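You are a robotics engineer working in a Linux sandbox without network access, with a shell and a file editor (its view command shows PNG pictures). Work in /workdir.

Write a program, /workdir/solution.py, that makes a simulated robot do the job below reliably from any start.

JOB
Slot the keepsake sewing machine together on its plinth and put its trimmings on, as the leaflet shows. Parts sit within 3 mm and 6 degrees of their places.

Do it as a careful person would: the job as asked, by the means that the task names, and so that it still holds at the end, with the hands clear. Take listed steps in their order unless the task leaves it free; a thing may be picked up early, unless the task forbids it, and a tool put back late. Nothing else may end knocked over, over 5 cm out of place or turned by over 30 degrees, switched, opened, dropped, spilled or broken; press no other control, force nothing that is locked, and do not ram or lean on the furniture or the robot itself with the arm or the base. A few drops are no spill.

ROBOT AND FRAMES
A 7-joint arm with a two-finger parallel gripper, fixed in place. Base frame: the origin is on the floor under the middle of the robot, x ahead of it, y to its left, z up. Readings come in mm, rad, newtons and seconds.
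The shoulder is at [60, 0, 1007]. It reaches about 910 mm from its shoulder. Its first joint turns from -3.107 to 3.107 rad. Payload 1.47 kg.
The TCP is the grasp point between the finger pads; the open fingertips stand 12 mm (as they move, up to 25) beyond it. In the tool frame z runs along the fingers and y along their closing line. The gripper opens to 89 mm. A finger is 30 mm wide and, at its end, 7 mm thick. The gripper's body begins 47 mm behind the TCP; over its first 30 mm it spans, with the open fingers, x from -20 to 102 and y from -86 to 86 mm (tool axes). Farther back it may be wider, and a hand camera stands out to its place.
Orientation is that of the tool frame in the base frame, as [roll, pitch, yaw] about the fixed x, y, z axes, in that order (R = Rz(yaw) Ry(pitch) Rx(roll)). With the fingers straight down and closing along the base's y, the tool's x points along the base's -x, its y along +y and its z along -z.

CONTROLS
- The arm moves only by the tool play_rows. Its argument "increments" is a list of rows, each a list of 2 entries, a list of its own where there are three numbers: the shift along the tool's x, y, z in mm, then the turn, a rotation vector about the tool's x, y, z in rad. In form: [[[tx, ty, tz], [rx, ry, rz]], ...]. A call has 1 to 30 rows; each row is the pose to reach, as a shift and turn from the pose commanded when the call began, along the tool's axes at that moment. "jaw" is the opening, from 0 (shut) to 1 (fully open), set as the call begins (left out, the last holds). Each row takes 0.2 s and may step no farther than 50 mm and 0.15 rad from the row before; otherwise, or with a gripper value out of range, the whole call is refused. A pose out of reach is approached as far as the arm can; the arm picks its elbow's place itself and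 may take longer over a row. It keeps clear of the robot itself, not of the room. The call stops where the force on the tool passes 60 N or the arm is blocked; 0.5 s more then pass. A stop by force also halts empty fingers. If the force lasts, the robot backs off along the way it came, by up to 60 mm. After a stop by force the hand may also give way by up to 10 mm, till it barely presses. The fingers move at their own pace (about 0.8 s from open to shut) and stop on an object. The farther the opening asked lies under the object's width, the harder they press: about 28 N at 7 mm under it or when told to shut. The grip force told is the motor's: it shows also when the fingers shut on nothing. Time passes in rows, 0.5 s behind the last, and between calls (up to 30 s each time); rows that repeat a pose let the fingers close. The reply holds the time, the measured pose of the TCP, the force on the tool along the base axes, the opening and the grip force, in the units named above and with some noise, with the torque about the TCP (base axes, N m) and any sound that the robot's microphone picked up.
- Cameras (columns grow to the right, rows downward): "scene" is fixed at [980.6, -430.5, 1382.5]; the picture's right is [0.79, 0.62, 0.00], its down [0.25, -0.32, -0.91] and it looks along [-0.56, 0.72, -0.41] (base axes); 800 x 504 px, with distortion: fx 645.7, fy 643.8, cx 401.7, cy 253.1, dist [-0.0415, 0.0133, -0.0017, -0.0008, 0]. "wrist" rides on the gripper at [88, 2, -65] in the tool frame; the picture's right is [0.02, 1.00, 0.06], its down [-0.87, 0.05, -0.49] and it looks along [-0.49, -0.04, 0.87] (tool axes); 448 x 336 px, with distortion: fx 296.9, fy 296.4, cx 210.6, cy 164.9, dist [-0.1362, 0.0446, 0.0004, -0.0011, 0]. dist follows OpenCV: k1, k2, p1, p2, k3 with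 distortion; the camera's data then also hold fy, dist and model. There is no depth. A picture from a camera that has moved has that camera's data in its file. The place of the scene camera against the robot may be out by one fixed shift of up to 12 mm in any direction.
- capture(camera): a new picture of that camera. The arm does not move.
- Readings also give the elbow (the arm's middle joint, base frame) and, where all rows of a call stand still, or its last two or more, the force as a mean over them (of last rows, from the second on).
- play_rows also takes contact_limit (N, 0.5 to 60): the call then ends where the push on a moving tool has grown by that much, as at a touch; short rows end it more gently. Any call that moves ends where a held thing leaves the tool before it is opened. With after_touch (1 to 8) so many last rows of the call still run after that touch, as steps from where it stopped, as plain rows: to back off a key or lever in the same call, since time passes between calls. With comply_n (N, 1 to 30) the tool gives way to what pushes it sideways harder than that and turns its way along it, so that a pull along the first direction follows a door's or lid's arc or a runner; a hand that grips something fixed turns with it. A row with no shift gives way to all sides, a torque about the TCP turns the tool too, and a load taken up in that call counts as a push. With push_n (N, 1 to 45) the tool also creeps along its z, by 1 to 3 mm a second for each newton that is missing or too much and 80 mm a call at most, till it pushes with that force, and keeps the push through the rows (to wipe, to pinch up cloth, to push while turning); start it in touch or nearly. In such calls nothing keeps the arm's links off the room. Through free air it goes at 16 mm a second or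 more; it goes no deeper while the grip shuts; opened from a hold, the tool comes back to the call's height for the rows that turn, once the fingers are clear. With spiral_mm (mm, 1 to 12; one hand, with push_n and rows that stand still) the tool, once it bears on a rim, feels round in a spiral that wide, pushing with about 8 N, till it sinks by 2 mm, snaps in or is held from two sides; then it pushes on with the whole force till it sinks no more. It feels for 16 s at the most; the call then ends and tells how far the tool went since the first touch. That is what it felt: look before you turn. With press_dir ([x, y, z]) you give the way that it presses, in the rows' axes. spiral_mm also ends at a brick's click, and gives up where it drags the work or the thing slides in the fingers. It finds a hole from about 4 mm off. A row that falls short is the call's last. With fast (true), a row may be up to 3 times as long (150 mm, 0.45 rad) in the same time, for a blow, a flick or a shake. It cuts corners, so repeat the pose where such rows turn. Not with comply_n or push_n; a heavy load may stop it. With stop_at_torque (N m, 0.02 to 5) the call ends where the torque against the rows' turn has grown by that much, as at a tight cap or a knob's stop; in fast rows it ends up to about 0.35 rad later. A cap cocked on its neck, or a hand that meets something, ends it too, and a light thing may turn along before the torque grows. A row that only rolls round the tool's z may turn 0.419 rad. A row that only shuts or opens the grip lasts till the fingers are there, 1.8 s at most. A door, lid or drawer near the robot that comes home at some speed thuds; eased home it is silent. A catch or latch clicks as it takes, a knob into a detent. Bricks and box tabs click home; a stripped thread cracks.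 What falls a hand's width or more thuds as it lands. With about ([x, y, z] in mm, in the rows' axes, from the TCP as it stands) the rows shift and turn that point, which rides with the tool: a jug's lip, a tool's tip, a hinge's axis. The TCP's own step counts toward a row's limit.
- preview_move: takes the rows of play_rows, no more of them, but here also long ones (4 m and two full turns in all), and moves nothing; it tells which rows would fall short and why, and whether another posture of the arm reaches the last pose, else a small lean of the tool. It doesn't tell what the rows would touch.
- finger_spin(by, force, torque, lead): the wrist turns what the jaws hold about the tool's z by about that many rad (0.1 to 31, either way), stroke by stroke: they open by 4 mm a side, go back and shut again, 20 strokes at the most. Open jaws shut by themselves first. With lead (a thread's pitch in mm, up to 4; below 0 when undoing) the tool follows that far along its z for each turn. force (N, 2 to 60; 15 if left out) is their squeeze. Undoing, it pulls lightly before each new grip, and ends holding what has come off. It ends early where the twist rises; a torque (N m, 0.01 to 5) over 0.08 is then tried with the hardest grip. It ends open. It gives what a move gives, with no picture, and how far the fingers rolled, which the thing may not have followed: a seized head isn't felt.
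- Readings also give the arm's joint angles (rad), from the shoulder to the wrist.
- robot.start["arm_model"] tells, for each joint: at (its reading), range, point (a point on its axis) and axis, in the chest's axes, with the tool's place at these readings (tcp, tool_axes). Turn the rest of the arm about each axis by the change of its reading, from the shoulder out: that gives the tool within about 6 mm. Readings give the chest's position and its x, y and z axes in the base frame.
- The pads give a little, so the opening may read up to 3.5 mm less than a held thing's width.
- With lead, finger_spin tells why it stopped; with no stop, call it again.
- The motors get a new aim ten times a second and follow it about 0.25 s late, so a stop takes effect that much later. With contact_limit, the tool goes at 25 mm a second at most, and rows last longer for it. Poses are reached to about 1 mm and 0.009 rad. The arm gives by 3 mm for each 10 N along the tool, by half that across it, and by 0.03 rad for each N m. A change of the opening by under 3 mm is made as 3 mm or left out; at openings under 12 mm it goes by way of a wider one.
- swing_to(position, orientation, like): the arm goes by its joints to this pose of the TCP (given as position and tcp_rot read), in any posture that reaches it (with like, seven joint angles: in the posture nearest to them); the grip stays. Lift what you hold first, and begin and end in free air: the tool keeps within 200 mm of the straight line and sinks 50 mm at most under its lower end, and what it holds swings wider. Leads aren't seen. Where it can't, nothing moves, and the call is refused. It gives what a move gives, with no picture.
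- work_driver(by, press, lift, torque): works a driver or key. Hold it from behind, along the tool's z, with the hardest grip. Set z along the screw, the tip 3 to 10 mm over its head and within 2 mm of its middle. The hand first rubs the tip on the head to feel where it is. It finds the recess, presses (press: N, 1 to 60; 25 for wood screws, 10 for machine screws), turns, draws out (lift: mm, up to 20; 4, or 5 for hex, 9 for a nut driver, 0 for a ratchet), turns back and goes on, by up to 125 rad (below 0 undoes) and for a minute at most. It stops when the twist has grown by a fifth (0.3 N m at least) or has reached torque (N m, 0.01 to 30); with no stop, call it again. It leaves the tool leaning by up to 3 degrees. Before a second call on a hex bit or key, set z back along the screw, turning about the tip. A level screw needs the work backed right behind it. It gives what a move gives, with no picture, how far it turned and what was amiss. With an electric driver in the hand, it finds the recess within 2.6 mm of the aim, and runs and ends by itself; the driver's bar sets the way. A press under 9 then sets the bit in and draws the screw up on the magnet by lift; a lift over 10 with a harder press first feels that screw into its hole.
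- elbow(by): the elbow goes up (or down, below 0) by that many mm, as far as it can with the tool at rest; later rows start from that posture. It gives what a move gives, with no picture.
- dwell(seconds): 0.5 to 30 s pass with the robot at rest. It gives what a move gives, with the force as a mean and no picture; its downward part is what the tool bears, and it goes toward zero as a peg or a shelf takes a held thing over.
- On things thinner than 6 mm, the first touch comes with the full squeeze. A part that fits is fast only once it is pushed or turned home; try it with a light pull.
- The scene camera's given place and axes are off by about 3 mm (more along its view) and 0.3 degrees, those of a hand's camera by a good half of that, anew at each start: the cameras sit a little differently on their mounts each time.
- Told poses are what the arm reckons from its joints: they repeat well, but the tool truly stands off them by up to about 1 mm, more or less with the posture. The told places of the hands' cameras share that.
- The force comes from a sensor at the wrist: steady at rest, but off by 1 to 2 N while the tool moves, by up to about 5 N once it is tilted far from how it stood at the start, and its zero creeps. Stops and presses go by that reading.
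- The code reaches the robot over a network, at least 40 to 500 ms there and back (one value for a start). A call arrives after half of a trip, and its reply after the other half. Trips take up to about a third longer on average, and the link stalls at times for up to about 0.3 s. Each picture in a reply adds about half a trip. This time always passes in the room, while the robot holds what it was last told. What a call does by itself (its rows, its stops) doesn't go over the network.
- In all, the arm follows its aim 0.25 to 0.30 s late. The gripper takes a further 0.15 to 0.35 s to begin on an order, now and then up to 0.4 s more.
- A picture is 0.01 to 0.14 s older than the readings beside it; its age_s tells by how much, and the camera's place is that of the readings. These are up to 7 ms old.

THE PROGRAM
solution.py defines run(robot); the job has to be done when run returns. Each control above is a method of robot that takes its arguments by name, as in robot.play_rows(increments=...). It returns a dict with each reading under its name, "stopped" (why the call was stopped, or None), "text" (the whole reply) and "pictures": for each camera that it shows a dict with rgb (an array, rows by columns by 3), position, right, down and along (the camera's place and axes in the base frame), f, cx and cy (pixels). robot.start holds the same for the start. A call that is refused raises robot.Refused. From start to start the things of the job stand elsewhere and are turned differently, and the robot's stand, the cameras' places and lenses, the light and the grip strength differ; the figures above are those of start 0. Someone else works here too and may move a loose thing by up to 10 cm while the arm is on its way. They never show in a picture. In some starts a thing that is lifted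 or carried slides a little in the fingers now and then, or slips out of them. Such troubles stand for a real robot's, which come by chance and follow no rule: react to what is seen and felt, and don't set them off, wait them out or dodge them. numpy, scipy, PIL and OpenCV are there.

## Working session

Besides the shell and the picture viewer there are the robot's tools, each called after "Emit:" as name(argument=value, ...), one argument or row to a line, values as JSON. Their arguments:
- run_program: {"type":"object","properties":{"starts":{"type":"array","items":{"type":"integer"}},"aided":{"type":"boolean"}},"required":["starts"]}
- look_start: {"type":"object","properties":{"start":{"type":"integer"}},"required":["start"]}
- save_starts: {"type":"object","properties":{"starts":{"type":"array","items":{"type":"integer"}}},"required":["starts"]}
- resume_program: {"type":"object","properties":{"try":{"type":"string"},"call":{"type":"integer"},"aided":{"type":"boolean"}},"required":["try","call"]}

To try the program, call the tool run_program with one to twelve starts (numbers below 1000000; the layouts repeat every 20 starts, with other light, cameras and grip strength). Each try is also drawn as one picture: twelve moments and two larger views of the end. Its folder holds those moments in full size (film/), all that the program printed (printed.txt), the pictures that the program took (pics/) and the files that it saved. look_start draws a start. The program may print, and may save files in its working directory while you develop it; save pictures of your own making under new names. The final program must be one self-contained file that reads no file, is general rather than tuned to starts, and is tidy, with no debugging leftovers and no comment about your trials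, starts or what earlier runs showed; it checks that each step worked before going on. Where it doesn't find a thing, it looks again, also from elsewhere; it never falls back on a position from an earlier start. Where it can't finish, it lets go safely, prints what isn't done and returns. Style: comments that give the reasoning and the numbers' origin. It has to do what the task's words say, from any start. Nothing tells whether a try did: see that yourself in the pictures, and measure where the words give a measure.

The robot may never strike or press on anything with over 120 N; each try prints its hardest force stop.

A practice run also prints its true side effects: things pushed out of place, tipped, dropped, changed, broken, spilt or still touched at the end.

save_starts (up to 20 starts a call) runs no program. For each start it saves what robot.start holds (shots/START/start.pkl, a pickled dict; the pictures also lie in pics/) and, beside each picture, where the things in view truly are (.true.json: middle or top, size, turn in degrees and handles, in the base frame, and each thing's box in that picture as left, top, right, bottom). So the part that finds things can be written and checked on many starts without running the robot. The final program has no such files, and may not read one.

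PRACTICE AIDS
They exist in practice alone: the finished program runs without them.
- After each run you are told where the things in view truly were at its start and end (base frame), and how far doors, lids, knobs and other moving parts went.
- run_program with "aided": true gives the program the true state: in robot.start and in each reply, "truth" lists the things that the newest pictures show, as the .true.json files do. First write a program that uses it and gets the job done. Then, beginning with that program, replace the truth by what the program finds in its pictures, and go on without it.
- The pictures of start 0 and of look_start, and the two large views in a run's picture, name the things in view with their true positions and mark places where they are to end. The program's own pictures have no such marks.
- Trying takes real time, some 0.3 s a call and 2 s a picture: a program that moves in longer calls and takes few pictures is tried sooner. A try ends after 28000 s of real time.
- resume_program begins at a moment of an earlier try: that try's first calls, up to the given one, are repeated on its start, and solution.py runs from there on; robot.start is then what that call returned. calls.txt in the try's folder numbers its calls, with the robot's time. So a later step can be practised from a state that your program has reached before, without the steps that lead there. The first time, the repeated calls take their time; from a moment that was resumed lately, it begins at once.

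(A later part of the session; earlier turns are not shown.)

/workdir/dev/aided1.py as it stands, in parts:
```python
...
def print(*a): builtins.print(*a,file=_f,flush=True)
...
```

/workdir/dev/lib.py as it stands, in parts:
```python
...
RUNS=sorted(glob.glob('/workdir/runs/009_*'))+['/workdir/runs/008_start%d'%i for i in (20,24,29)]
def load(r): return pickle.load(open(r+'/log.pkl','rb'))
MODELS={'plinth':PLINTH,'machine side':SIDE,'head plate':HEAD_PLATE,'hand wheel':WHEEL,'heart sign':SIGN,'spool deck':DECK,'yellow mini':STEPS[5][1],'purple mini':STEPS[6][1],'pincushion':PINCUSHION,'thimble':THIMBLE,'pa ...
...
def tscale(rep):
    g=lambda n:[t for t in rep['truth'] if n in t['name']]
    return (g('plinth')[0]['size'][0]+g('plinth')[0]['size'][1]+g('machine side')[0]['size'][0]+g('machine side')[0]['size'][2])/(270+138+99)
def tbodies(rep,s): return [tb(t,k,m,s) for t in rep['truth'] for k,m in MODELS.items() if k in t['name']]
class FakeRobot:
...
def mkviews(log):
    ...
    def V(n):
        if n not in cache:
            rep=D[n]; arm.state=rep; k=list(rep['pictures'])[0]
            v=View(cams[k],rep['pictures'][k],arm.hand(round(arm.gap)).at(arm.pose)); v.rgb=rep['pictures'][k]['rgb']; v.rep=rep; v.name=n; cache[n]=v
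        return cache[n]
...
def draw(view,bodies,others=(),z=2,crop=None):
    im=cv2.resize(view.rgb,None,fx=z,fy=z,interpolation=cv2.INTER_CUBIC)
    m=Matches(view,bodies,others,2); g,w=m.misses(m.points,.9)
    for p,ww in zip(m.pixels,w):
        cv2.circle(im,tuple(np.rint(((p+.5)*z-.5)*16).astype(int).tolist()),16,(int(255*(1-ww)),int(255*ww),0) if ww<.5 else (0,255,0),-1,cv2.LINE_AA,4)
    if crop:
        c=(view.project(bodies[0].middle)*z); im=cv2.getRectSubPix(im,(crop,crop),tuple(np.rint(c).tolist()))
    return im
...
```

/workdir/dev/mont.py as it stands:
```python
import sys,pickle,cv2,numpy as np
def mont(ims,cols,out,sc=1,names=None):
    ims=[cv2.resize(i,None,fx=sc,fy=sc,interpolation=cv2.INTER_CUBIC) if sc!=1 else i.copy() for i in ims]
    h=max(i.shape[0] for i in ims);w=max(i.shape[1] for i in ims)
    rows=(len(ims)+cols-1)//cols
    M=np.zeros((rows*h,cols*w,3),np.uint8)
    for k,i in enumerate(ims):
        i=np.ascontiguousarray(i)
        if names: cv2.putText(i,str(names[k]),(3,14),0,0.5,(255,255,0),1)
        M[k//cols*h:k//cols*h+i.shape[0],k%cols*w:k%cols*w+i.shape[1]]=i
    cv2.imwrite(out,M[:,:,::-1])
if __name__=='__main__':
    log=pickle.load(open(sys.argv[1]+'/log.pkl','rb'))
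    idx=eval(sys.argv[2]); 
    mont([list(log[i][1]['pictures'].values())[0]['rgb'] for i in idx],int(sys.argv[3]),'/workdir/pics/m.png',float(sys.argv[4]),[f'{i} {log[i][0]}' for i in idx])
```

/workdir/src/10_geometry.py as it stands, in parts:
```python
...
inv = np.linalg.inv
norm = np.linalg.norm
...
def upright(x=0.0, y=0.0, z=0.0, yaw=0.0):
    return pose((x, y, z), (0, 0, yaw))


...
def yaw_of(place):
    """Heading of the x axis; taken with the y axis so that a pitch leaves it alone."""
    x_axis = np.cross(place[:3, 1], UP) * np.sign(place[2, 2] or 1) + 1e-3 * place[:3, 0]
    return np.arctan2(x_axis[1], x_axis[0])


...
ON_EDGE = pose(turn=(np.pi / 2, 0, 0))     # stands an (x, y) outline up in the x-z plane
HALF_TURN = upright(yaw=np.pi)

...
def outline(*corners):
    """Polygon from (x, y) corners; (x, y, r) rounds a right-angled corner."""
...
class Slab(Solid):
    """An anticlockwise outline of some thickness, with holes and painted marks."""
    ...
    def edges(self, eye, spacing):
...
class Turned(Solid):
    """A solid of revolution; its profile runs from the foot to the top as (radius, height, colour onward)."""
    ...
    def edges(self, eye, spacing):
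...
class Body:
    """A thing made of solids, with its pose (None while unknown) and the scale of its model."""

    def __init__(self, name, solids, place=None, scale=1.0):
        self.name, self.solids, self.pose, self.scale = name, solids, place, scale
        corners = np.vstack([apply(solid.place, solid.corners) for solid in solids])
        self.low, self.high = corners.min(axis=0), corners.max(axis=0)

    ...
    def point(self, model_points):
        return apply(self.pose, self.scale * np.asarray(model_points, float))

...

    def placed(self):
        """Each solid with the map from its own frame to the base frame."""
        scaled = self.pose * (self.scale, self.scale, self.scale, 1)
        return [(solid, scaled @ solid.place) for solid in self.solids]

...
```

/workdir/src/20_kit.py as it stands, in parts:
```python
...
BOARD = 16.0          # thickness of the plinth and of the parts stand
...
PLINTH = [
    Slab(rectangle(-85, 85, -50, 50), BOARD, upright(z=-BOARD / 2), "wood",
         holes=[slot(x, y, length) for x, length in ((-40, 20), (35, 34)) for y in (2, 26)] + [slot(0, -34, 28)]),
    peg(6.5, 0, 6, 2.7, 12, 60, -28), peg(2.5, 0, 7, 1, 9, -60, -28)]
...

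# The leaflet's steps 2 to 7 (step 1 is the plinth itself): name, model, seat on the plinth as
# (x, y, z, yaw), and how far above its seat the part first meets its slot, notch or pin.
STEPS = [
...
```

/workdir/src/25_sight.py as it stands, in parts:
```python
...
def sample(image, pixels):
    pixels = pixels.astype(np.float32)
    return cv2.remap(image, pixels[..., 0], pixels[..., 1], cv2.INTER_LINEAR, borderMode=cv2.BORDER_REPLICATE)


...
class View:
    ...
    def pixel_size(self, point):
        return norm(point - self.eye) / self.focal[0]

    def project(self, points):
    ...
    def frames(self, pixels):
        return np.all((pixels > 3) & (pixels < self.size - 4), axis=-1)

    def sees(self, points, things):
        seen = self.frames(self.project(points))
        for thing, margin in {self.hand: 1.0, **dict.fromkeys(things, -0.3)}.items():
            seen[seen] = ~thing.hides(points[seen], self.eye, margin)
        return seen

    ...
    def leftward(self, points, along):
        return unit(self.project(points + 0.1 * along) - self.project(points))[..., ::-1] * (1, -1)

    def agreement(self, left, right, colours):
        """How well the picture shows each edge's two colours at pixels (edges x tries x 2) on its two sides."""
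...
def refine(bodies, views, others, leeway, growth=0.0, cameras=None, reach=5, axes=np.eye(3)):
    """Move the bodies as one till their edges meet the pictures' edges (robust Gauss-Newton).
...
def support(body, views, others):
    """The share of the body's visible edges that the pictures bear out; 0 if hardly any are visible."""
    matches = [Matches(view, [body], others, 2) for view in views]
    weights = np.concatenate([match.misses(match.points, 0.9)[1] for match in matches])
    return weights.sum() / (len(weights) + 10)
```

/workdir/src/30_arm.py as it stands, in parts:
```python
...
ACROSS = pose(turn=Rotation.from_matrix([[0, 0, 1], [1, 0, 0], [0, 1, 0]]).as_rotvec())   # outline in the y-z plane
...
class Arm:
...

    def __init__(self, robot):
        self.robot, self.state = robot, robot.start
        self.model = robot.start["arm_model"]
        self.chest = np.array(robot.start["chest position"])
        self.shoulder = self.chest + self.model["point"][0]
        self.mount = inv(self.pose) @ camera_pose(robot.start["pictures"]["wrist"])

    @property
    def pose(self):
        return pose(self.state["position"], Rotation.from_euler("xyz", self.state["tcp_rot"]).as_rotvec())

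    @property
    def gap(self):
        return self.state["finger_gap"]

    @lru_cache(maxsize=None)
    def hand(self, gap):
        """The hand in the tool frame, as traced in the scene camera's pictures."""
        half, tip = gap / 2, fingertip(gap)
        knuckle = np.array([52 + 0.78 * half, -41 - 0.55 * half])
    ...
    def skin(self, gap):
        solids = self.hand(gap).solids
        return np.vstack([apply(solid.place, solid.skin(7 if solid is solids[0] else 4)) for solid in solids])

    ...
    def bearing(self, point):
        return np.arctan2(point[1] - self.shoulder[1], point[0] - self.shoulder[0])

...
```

View /workdir/pics/m.png

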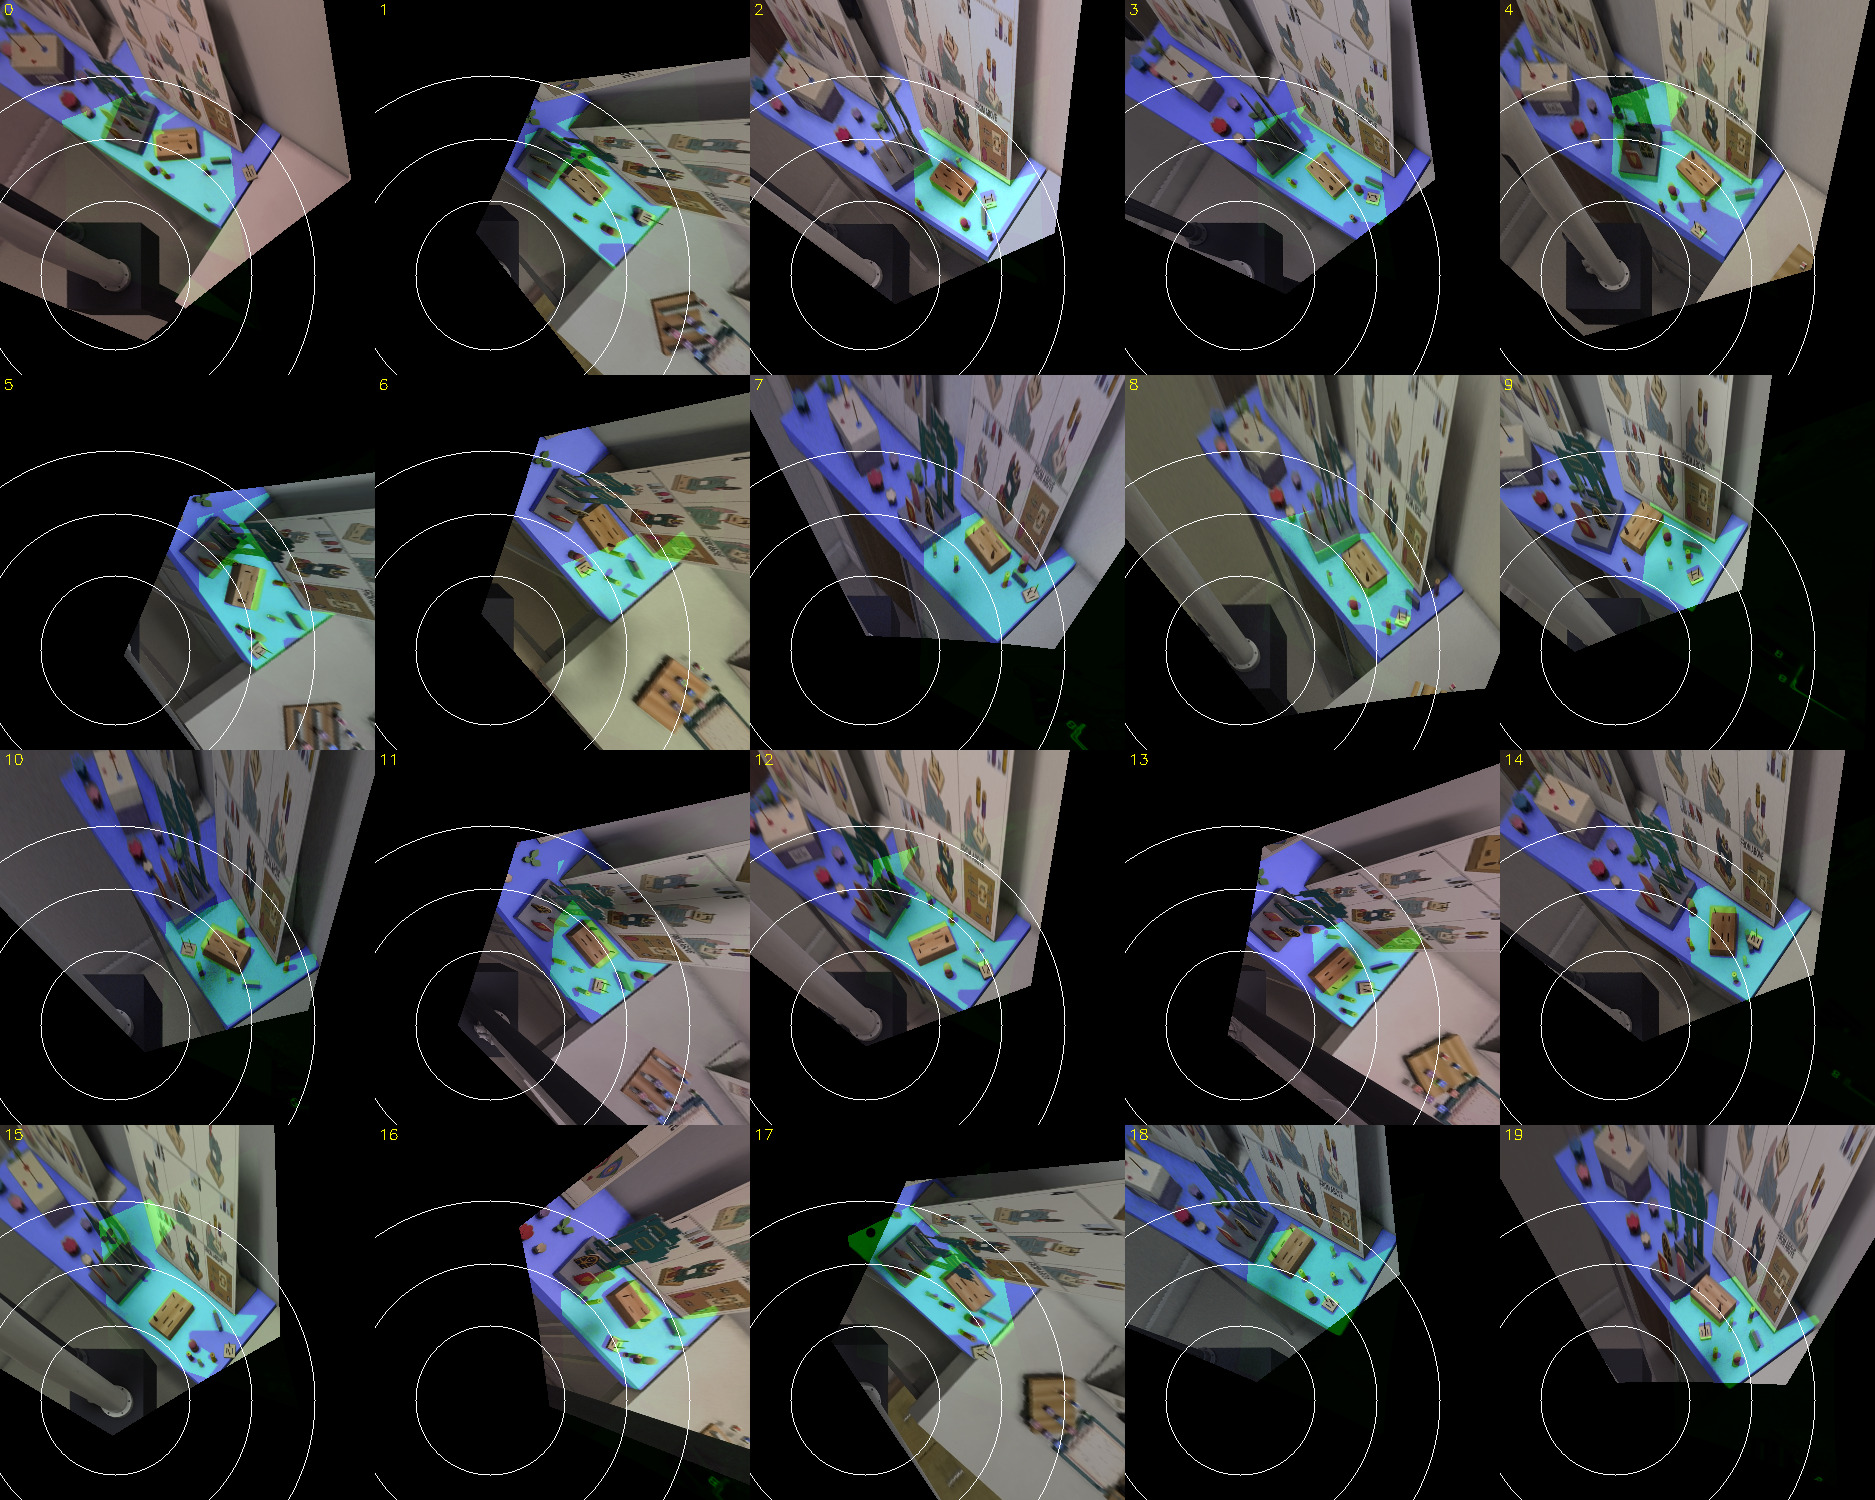

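```bash
cd /workdir && cat > src/27_search.py <<'E'
# ------------------------------------------------------------- finding things

CELL = 3.0            # grid of the overhead maps
LEVEL = [np.eye(4)]


def grid(centre, reach):
    steps = np.arange(-reach, reach, CELL)
    return np.stack(np.meshgrid(steps, steps, 0.0), axis=-1)[:, :, 0] + centre


def overhead(views, colour, points):
    """For each view: the colour's likeness at the points, and which of them are in the picture."""
    pixels = [view.project(points) for view in views]
    framed = np.array([view.frames(at) for view, at in zip(views, pixels)])
    return framed * [sample(view.likeness(colour), at) for view, at in zip(views, pixels)], framed


def blobs(body, views, others, centre, reach, heights, count):
    """The places that look most like a patch of the body's colour and size from all the views."""
    points = np.array([grid((*centre[:2], height), reach) for height in heights])
    width = 0.3 * body.radius / CELL
    response = []
    for layer in points:
        likeness, framed = overhead(views, body.colour, layer)
        mean = likeness.sum(axis=0) / (framed.sum(axis=0) + 0.5)
        response.append(cv2.GaussianBlur(mean, (0, 0), width) - cv2.GaussianBlur(mean, (0, 0), 2.5 * width))
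    response = np.array(response)
    peaks = (response == ndimage.maximum_filter(response, (5, 9, 9))) & (response > 0.1 * response.max())
    spots = points[peaks][np.argsort(-response[peaks])]
    return spots[np.any([view.sees(spots, others) for view in views], axis=0)][:count]


def attitudes(body, tilts, step):
    """Each of the tilts at headings that move the body's rim by `step` mm from one to the next."""
    headings = np.linspace(0, 2 * np.pi, int(2 * np.pi * body.radius / step), endpoint=False)
    return [upright(yaw=yaw) @ tilt for tilt in tilts for yaw in headings[:1 if body.round and abs(tilt[2, 2]) > 0.999 else None]]


def best_shift(body, views, shifts, step):
    """The body at that one of the shifts where its outline agrees best with the colours, and how well."""
    total, count = np.zeros(len(shifts)), 0
    for view in views:
        middle, size = view.project(body.middle), view.pixel_size(body.middle)
        if view.frames(middle):
            points, along, colours = view.edges([body], 1.5 * step / size)
            at = view.project(points)[:, None] + view.project(body.middle + shifts) - middle
            aside = view.leftward(points, along)[:, None] * max(1.5, 0.6 * step / size)
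            total, count = total + view.agreement(at + aside, at - aside, colours).sum(axis=0), count + len(points)
    return total.max() / (count + 20), body.at(pose(shifts[total.argmax()]) @ body.pose)


def best_fit(guesses, views, others, leeway):
    """Refine each guess; returns the one that is borne out best, and its support."""
    for guess in guesses:
        refine([guess], views, others, leeway)
    return max(((guess, support(guess, views, others)) for guess in guesses), key=lambda fit: fit[1], default=(None, 0))


def search(body, views, others, spots, tilts, leeway, level=None):
    """Try the body in all attitudes round the spots, resting on the level if one is given."""
    step = np.clip(0.1 * body.radius, 2, 6)
    across = step * np.arange(-4, 5)
    shifts = np.array(list(itertools.product(across, across, across[::2] if level is None else [0])))
    guesses = []
    for attitude in attitudes(body, tilts, 1.5 * step):
        turned = body.at(attitude)
        for spot in spots:
            shift = spot - turned.middle
            if level is not None:
                shift[2] = level - turned.lowest
            guesses.append(best_shift(turned.at(pose(shift) @ attitude), views, shifts, step))
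    guesses.sort(key=lambda guess: -guess[0])
    return best_fit([guess for _, guess in guesses[:8 + len(tilts) // 4]], views, others, leeway)


def find_leaflet(views, level, near, bearing):
    """The leaflet, as the longest straight border of the table behind the plinth; it is only kept clear of."""
    points = grid((*near[:2], level), 480)
    table = overhead(views, "table", points)[0].max(axis=0).astype(np.float32)
    middle = len(table) // 2
    lines = []
    for yaw in bearing - np.pi / 2 + np.arange(-0.7, 0.7, 0.01):
        turned = cv2.warpAffine(table, cv2.getRotationMatrix2D((middle, middle), np.degrees(yaw), 1), table.shape) > 0.5
        behind = ndimage.maximum_filter1d(turned, 21, axis=0, origin=-10)
        border = (turned[:-2] & ~behind[2:])[middle:middle + 100, middle - 80:middle + 80]
        lines.append((border.sum(axis=1).max(), yaw, middle + 1 + border.sum(axis=1).argmax(), turned))
    length, yaw, row, turned = max(lines, key=lambda line: line[0])
    if length * CELL < 120:
        return None
    # It ends where the table shows again just behind its foot.
    stretches = ndimage.label(~turned[row + 3])[0]
    left, right = (np.flatnonzero(stretches == np.bincount(stretches, turned[row - 2])[1:].argmax() + 1)[[0, -1]] - middle) * CELL
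    place = upright(*near[:2], level, yaw) @ upright((left + right) / 2, (row - middle) * CELL)
    return Body("leaflet", [Slab(LEAFLET_PROFILE, right - left + 2 * CELL, ACROSS)], place)

E
python - <<'E'
p='src/10_geometry.py'; s=open(p).read()
s=s.replace('''    def __init__(self, name, solids, place=None, scale=1.0):
        self.name, self.solids, self.pose, self.scale = name, solids, place, scale
''','''    def __init__(self, name, solids, place=None, scale=1.0, colour=None):
        self.name, self.solids, self.pose, self.scale, self.colour = name, solids, place, scale, colour
        self.round = isinstance(solids[0], Turned)
''')
s=s.replace('''    def placed(self):''','''    @property
    def lowest(self):
        return self.skin()[:, 2].min()

    def placed(self):''')
s=s.replace('HALF_TURN = ','ACROSS = upright(yaw=np.pi / 2) @ ON_EDGE  # and in the y-z plane\nHALF_TURN = ')
open(p,'w').write(s)
p='src/30_arm.py'; s=open(p).read()
s='\n'.join(l for l in s.split('\n') if not l.startswith('ACROSS'))
open(p,'w').write(s)
p='src/20_kit.py'; s=open(p).read()
s=s.replace('''
# The leaflet's steps''','''LEAFLET_PROFILE = outline((0, 0), (170, 0), (170, 315), (140, 315))     # it leans back by 24 degrees

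# The leaflet's steps''')
open(p,'w').write(s)
E
cat >> dev/lib.py <<'E'
KEY={'plinth':'wood','machine side':'teal','head plate':'pink','hand wheel':'gold','heart sign':'red','spool deck':'cream','yellow mini':'yellow','purple mini':'purple','pincushion':'plush','thimble':'silver','parts stand':'grey','grey rest':'grey'}
E
cat > dev/find1.py <<'E'
from lib import *
C=pickle.load(open('cal.pkl','rb'))
for r in RUNS[int(sys.argv[1])::2]:
    log=load(r); s=tscale(log[0][1]); arm,cams,V=mkviews(log); t=time.time()
    T={}
    for n,rep in log[:5]: T.update({b.name:b for b in tbodies(rep,s)})
    TL=[t for n,rep in log[:5] for t in rep['truth'] if 'keepsake' in t['name']][0]
    views=[V(n) for n in('over0','over1','over2')]
    p=Body('plinth',PLINTH,None,.96,'wood')
    p,sup=search(p,views,[],blobs(p,views,[],arm.shoulder,800,[755],2),LEVEL,(8,8,8,.003,.003,.1))
    out=r[-2:]+' plinth %.2f %.1f'%(sup,norm(p.point([50,0,0])-T['plinth'].point([50,0,0])))
    p.pose,p.scale,cams['wrist'].fix=C[r]; level=p.pose[2,3]-BOARD*p.scale
    views+=[V('cal%d'%i) for i in range(4)]
    L=find_leaflet(views,level,p.middle,arm.bearing(p.middle)); d=inv(upright(*TL['centre'],np.radians(TL['yaw']))@upright(y=-TL['size'][1]/2))@L.pose
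    out+=' leaflet %s %.1f w%+.0f'%(d[:2,3].round(),np.degrees(yaw_of(d)),L.high[0]*2-TL['size'][0])
    others=[p,L]
    for n in ('parts stand','pincushion','yellow mini','purple mini','spool deck','grey rest','thimble'):
        b=Body(n,MODELS[n],np.eye(4),p.scale,KEY[n])
        sp=blobs(b,views,others,p.middle,450,[level+(16 if 'stand' in n else 12)],2 if 'stand' in n else 10)
        q,sup=search(b,views,others,sp,LEVEL,FLAT,level)
        e=norm(q.middle-T[n].middle); out+='\n    %s %.2f err %.1f rank %d'%(n,sup,e,norm(sp-T[n].middle,axis=1).argmin())+(' !!!' if e>5 else '') if e>3 or sup<.5 else ' %.2f/%d'%(sup,norm(sp-T[n].middle,axis=1).argmin())
        others.append(q)
    print(out,'t=%.0f'%(time.time()-t),flush=True)
E
cd dev; export OMP_NUM_THREADS=1 OPENBLAS_NUM_THREADS=1; python find1.py 0 > o0.txt 2>&1 & python find1.py 1 > o1.txt 2>&1; wait; cat o0.txt o1.txt
```

```text
23 plinth 0.43 3.6 leaflet [2. 4.] -0.2 w+14
    parts stand 0.34 err 71.1 rank 0 !!! 0.51/0
    yellow mini 0.49 err 1.8 rank 0
    purple mini 0.39 err 1.9 rank 0 0.54/1
    grey rest 0.48 err 2.1 rank 0
    thimble 0.20 err 247.4 rank 3 !!! t=11
26 plinth 0.61 2.6 leaflet [-3.  5.] 0.5 w+26
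    parts stand 0.34 err 386.7 rank 0 !!!
    pincushion 0.46 err 3.9 rank 0
    yellow mini 0.44 err 4.3 rank 0
    purple mini 0.36 err 4.4 rank 0
    spool deck 0.53 err 4.5 rank 0
    grey rest 0.28 err 393.7 rank 3 !!!
    thimble 0.32 err 4.2 rank 4 t=11
28 plinth 0.60 3.2 leaflet [-5.  2.] 0.1 w+26 0.52/0 0.51/0 0.50/0
    purple mini 0.25 err 2.0 rank 1 0.58/0
    grey rest 0.29 err 5.2 rank 0 !!!
    thimble 0.31 err 1.7 rank 0 t=11
31 plinth 0.61 1.6 leaflet [-17.   3.] 0.4 w+48
    parts stand 0.30 err 26.4 rank 0 !!!
    pincushion 0.49 err 2.4 rank 0
    yellow mini 0.48 err 2.4 rank 0
    purple mini 0.39 err 1.5 rank 0 0.50/1
    grey rest 0.25 err 278.5 rank 0 !!!
    thimble 0.29 err 2.4 rank 2 t=10
33 plinth 0.68 8.6 leaflet [-10.   4.] -0.1 w+31
    parts stand 0.37 err 25.8 rank 0 !!! 0.50/0 0.55/0
    purple mini 0.46 err 1.6 rank 0 0.59/1 0.58/0
    thimble 0.40 err 1.3 rank 1 t=11
37 plinth 0.65 3.2 leaflet [-2.  3.] -0.0 w+7
    parts stand 0.29 err 37.3 rank 0 !!!
    pincushion 0.47 err 1.3 rank 0 0.52/1
    purple mini 0.47 err 0.3 rank 1 0.51/1
    grey rest 0.40 err 2.6 rank 0
    thimble 0.29 err 1.5 rank 5 t=10
20 plinth 0.62 6.0 leaflet [-2.  3.] -0.4 w+16 0.60/0
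    pincushion 0.49 err 1.3 rank 0 0.55/0
    purple mini 0.48 err 1.2 rank 0
    spool deck 0.41 err 1.2 rank 9
    grey rest 0.46 err 3.1 rank 0
    thimble 0.40 err 1.7 rank 0 t=10
29 plinth 0.63 5.4 leaflet [2. 4.] -0.7 w+17 0.56/0
    pincushion 0.46 err 1.0 rank 0
    yellow mini 0.46 err 0.6 rank 0
    purple mini 0.44 err 1.0 rank 2
    spool deck 0.45 err 0.8 rank 0 0.54/0
    thimble 0.35 err 1.3 rank 1 t=10
25 plinth 0.42 0.9 leaflet [2. 2.] 0.1 w+13 0.55/0
    pincushion 0.44 err 1.7 rank 0 0.54/0
    purple mini 0.44 err 1.4 rank 0
    spool deck 0.44 err 2.0 rank 1
    grey rest 0.31 err 128.5 rank 0 !!!
    thimble 0.38 err 1.2 rank 1 t=11
27 plinth 0.55 1.7 leaflet [3. 3.] -0.4 w+13
    parts stand 0.39 err 72.0 rank 0 !!!
    pincushion 0.48 err 1.3 rank 0 0.50/0
    purple mini 0.43 err 0.7 rank 0
    spool deck 0.48 err 2.0 rank 1
    grey rest 0.45 err 2.7 rank 1
    thimble 0.34 err 1.3 rank 2 t=11
30 plinth 0.63 2.3 leaflet [-2.  5.] -0.3 w+15
    parts stand 0.49 err 3.0 rank 0 0.50/0
    yellow mini 0.37 err 3.8 rank 0
    purple mini 0.43 err 1.9 rank 1 0.64/0
    grey rest 0.44 err 313.2 rank 0 !!!
    thimble 0.31 err 2.0 rank 1 t=11
32 plinth 0.55 4.0 leaflet [4. 2.] 0.4 w+12
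    parts stand 0.42 err 27.1 rank 0 !!! 0.53/0 0.55/0
    purple mini 0.48 err 1.3 rank 0
    spool deck 0.27 err 8.1 rank 0 !!! 0.59/0
    thimble 0.38 err 1.3 rank 0 t=10
34 plinth 0.73 3.4 leaflet [-9.  4.] -0.0 w+36 0.52/0 0.54/0 0.53/0
    purple mini 0.47 err 1.0 rank 0
    spool deck 0.25 err 8.4 rank 0 !!!
    grey rest 0.43 err 0.9 rank 0
    thimble 0.37 err 0.9 rank 3 t=11
41 plinth 0.72 3.1 leaflet [3. 3.] 0.1 w+14 0.56/0 0.50/0 0.52/0
    purple mini 0.42 err 1.2 rank 3
    spool deck 0.18 err 16.8 rank 1 !!!
    grey rest 0.31 err 187.5 rank 2 !!!
    thimble 0.39 err 1.1 rank 0 t=10
24 plinth 0.43 3.3 leaflet [-1.  2.] -0.8 w+12
    parts stand 0.49 err 0.4 rank 0
    pincushion 0.49 err 1.0 rank 0 0.50/0
    purple mini 0.42 err 0.6 rank 0 0.61/1
    grey rest 0.43 err 1.8 rank 0
    thimble 0.42 err 0.9 rank 0 t=8
```

```bash
cd /workdir/dev && cat > fit1.py <<'E'
from lib import *
C=pickle.load(open('cal.pkl','rb')); ims=[]
NM={'rear side':'machine side','head plate':'head plate','hand wheel':'hand wheel','heart sign':'heart sign','spool deck':'spool deck','purple spool':'purple mini','thimble':'thimble','pincushion':'pincushion'}
for r in [RUNS[i] for i in (10,0)]:
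    log=load(r); s=tscale(log[0][1]); arm,cams,V=mkviews(log); cams['wrist'].fix=C[r][2]
    for n,k in NM.items():
        vs=[V(n+' look'),V(n+' pre')]; B=tbodies(vs[1].rep,C[r][1]); arm.state=vs[1].rep
        b=min([x for x in B if x.name==k],key=lambda x:norm(x.middle-arm.pose[:3,3])); O=[x for x in B if x is not b]; m=b.middle
        refine([b],vs,O,(5,5,2,.01,.01,.1)); print(n,b.middle-m,support(b,vs,O))
        v=vs[0 if n in list(NM)[:3] else 1]
        ims.append(draw(v,[b],O,z=int(np.clip(200*v.pixel_size(b.middle)/b.radius,2,7)),crop=450))
mont(ims,4,'../pics/m.png')
E
python fit1.py
```

```text
rear side [-0.21  0.54 -0.61] 0.40397206709356076
head plate [0.02 0.64 0.2 ] 0.5743502072952905
hand wheel [ 0.23 -0.01 -0.91] 0.48677581593207514
heart sign [ 0.43 -0.39 -0.07] 0.7840561597388879
spool deck [ 0.69  0.22 -0.26] 0.7057354046392668
purple spool [ 0.36 -0.14 -0.21] 0.5031421121239323
thimble [-0.13 -0.99  1.19] 0.3144813343099915
pincushion [1.03 0.79 1.33] 0.5612264319850082
rear side [-0.56  0.74 -0.45] 0.4264328847249958
head plate [-1.02  0.27 -1.09] 0.417094731694716
hand wheel [-0.32 -0.15 -1.9 ] 0.3802855021891344
heart sign [-0.18  0.42 -0.31] 0.7089570926044454
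spool deck [-0.72  0.58 -0.77] 0.5595614931569834
purple spool [ 0.88  1.77 -1.06] 0.4589384154568458
thimble [-0.8  -0.33 -0.13] 0.1823151041584332
pincushion [-0.05  1.43  2.76] 0.4920807173623463
```

View /workdir/pics/m.png

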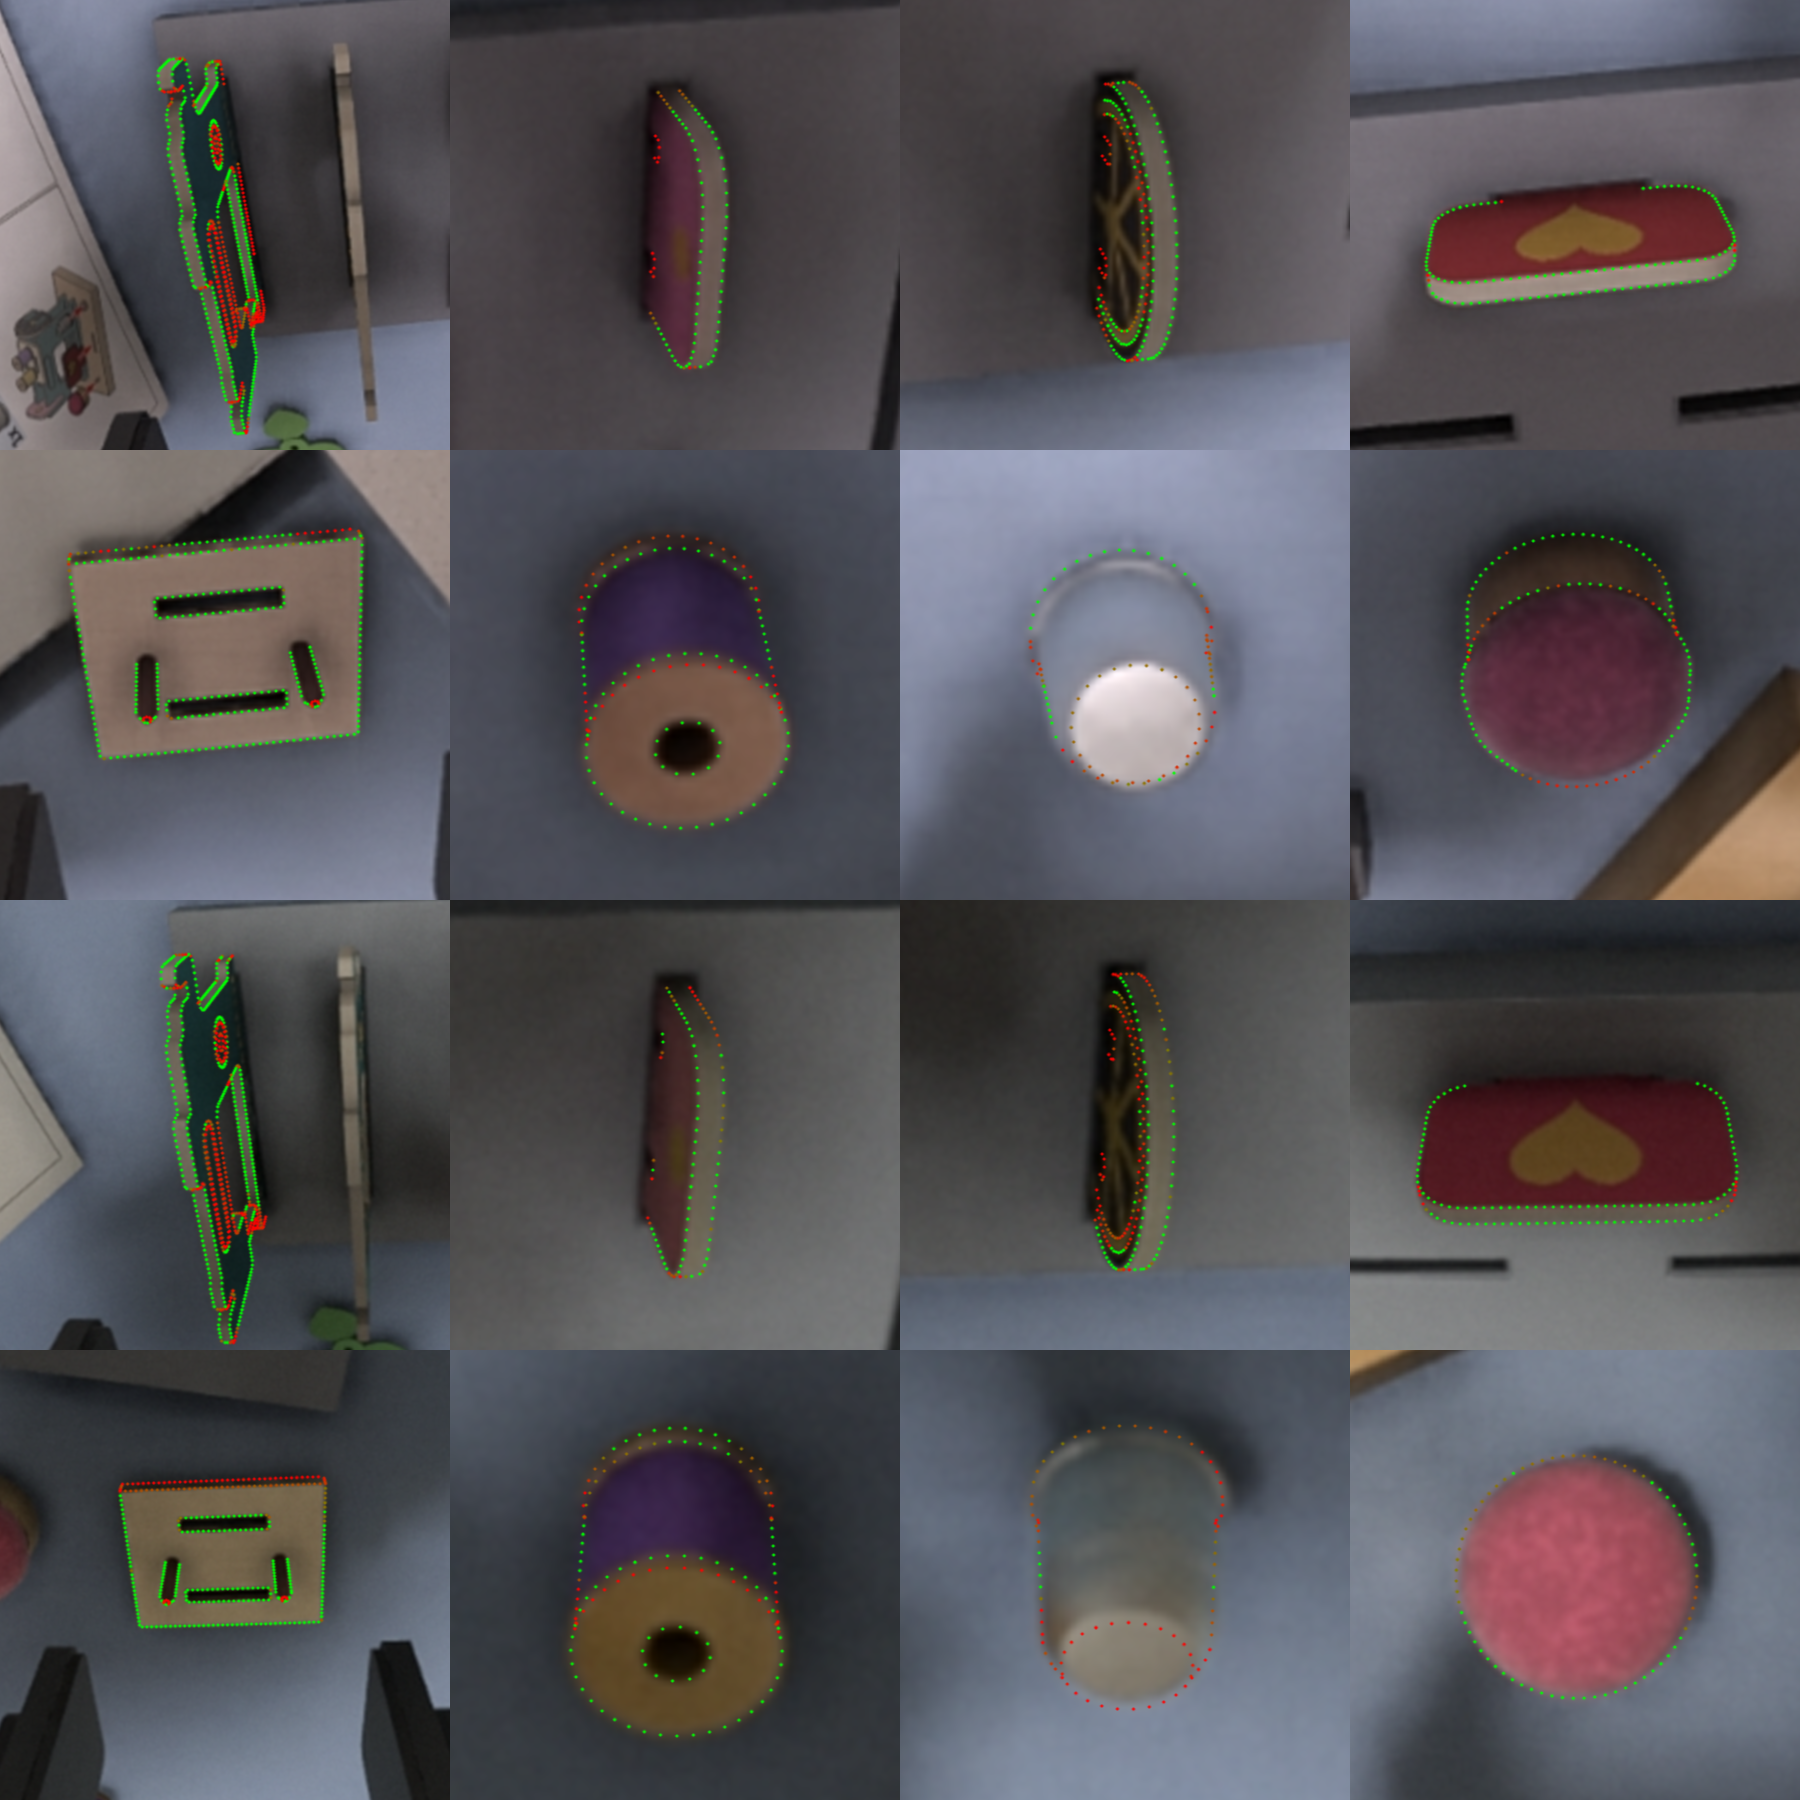

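```bash
cd /workdir/dev && cat > shape1.py <<'E'
from lib import *
from scipy.optimize import minimize
C=pickle.load(open('cal.pkl','rb'))
def thimble(x): return [Turned([(0,0,'dark'),(7.2,0,'silver'),(x[0],0,'silver'),(x[0],x[3],None),(8.4,x[3]+.5,'silver'),(x[4],18,None),(x[1],x[2],'silver'),(0,x[2])])]
def cushion(x):
    a=np.array([0,.35,.7,1.05]); return [Turned([(0,0,'dark'),(3.3,0,'beech'),(x[0],0,'beech'),(x[0],x[1],'plush')]+[(x[2]*np.cos(t),x[3]+x[4]*np.sin(t),'plush') for t in a]+[(0,x[3]+x[4])])]
def spl(x): return [Turned([(0,0,'dark'),(x[0],0,'beech'),(x[1],0,'beech'),(x[2],x[3],'purple'),(x[1],x[4],'beech'),(x[0],x[4],'dark'),(0,x[4])])]
for name,key,fn,x0 in [[('thimble','thimble',thimble,[9,6.1,21,1.5,7.4]),('purple spool','purple mini',spl,[2.9,9,8.8,2,22])],[('pincushion','pincushion',cushion,[15,10,16,14,12.5])]][int(sys.argv[1])]:
    D=[]
    for r in RUNS:
        log=load(r); arm,cams,V=mkviews(log); cams['wrist'].fix=C[r][2]; names=dict(log)
        if name+' pre' not in names or r[-2:] in('26','31','32'): continue
        vs=[V(name+' look'),V(name+' pre')]+[V('cal%d'%i) for i in range(4)]; B=tbodies(vs[1].rep,C[r][1])
        b=[x for x in B if x.name==key]
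        if not b: continue
        b=b[0]; b.pose[2,3]=C[r][0][2,3]-16*C[r][1]
        D.append((b,[v for v in vs if v.sees(b.middle[None],[])[0]]))
    def f(x):
        m=fn(x); t=[]
        for b,vs in D:
            q=Body('',m,b.pose,b.scale); refine([q],vs,[],(3,3,.15,0,0,0)); t.append(support(q,vs,[]))
        return np.array(t)
    x=np.array(x0,float); best=f(x).mean(); print(name,len(D),best)
    for st in(.8,.4,.2):
        for i in range(len(x)):
            for sg in(1,-1):
                while True:
                    y=x.copy(); y[i]+=sg*st; v=f(y).mean()
                    if v<=best+.001 or y[i]<.2: break
                    x,best=y,v
        print(x,best,flush=True)
    print(f(x))
E
export OMP_NUM_THREADS=1 OPENBLAS_NUM_THREADS=1; python shape1.py 0 > o0.txt 2>&1 & python shape1.py 1 > o1.txt 2>&1; wait; cat o0.txt o1.txt
python - <<'E'
import sys; sys.path.insert(0,'/workdir/dev')
from lib import *
ims=[]
log=load('/workdir/runs/008_start29'); D=dict(log)
for n in D:
    if 'lost' in n and 'S' not in n: ims.append(D[n]['pictures']['wrist']['rgb'])
D=dict(load('/workdir/runs/009_start25'))
for n in D:
    if 'lost' in n and 'S' not in n: ims.append(D[n]['pictures']['wrist']['rgb'])
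for r in RUNS:
    D=dict(load(r))
    if 'thimble hover' in D and len(ims)<12: ims.append(D['thimble lift']['pictures']['wrist']['rgb'])
mont(ims,4,'/workdir/pics/m.png')
E
```

```text
thimble 12 0.2773555143950725
[ 9.8  6.1 21.   0.7  8.2] 0.2864661558530887
[ 9.4  6.1 21.   0.3  7.8] 0.29361761763268723
[ 9.6  6.1 21.   0.3  7.8] 0.2961554693945571
[0.15 0.29 0.2  0.31 0.31 0.3  0.31 0.31 0.32 0.5  0.28 0.28]
purple spool 8 0.4539513727547547
[ 2.9  9.   8.   2.  22. ] 0.49503745101907226
[ 2.5  9.   8.   2.  22. ] 0.49722165939146223
[ 2.7  9.2  8.   2.2 22. ] 0.5075023104726202
[0.52 0.44 0.53 0.56 0.43 0.57 0.51 0.5 ]
pincushion 12 0.4778069047980312
[14.2 11.6 16.  14.8 13.3] 0.592088714574668
[14.2 12.  16.  14.8 13.3] 0.5960944504549087
[14.2 12.2 15.8 15.  13.1] 0.6081716835751702
[0.64 0.62 0.65 0.7  0.48 0.49 0.64 0.58 0.71 0.58 0.63 0.58]Traceback (most recent call last):
  File "<stdin>", line 6, in <module>
KeyError: 'wrist'
```

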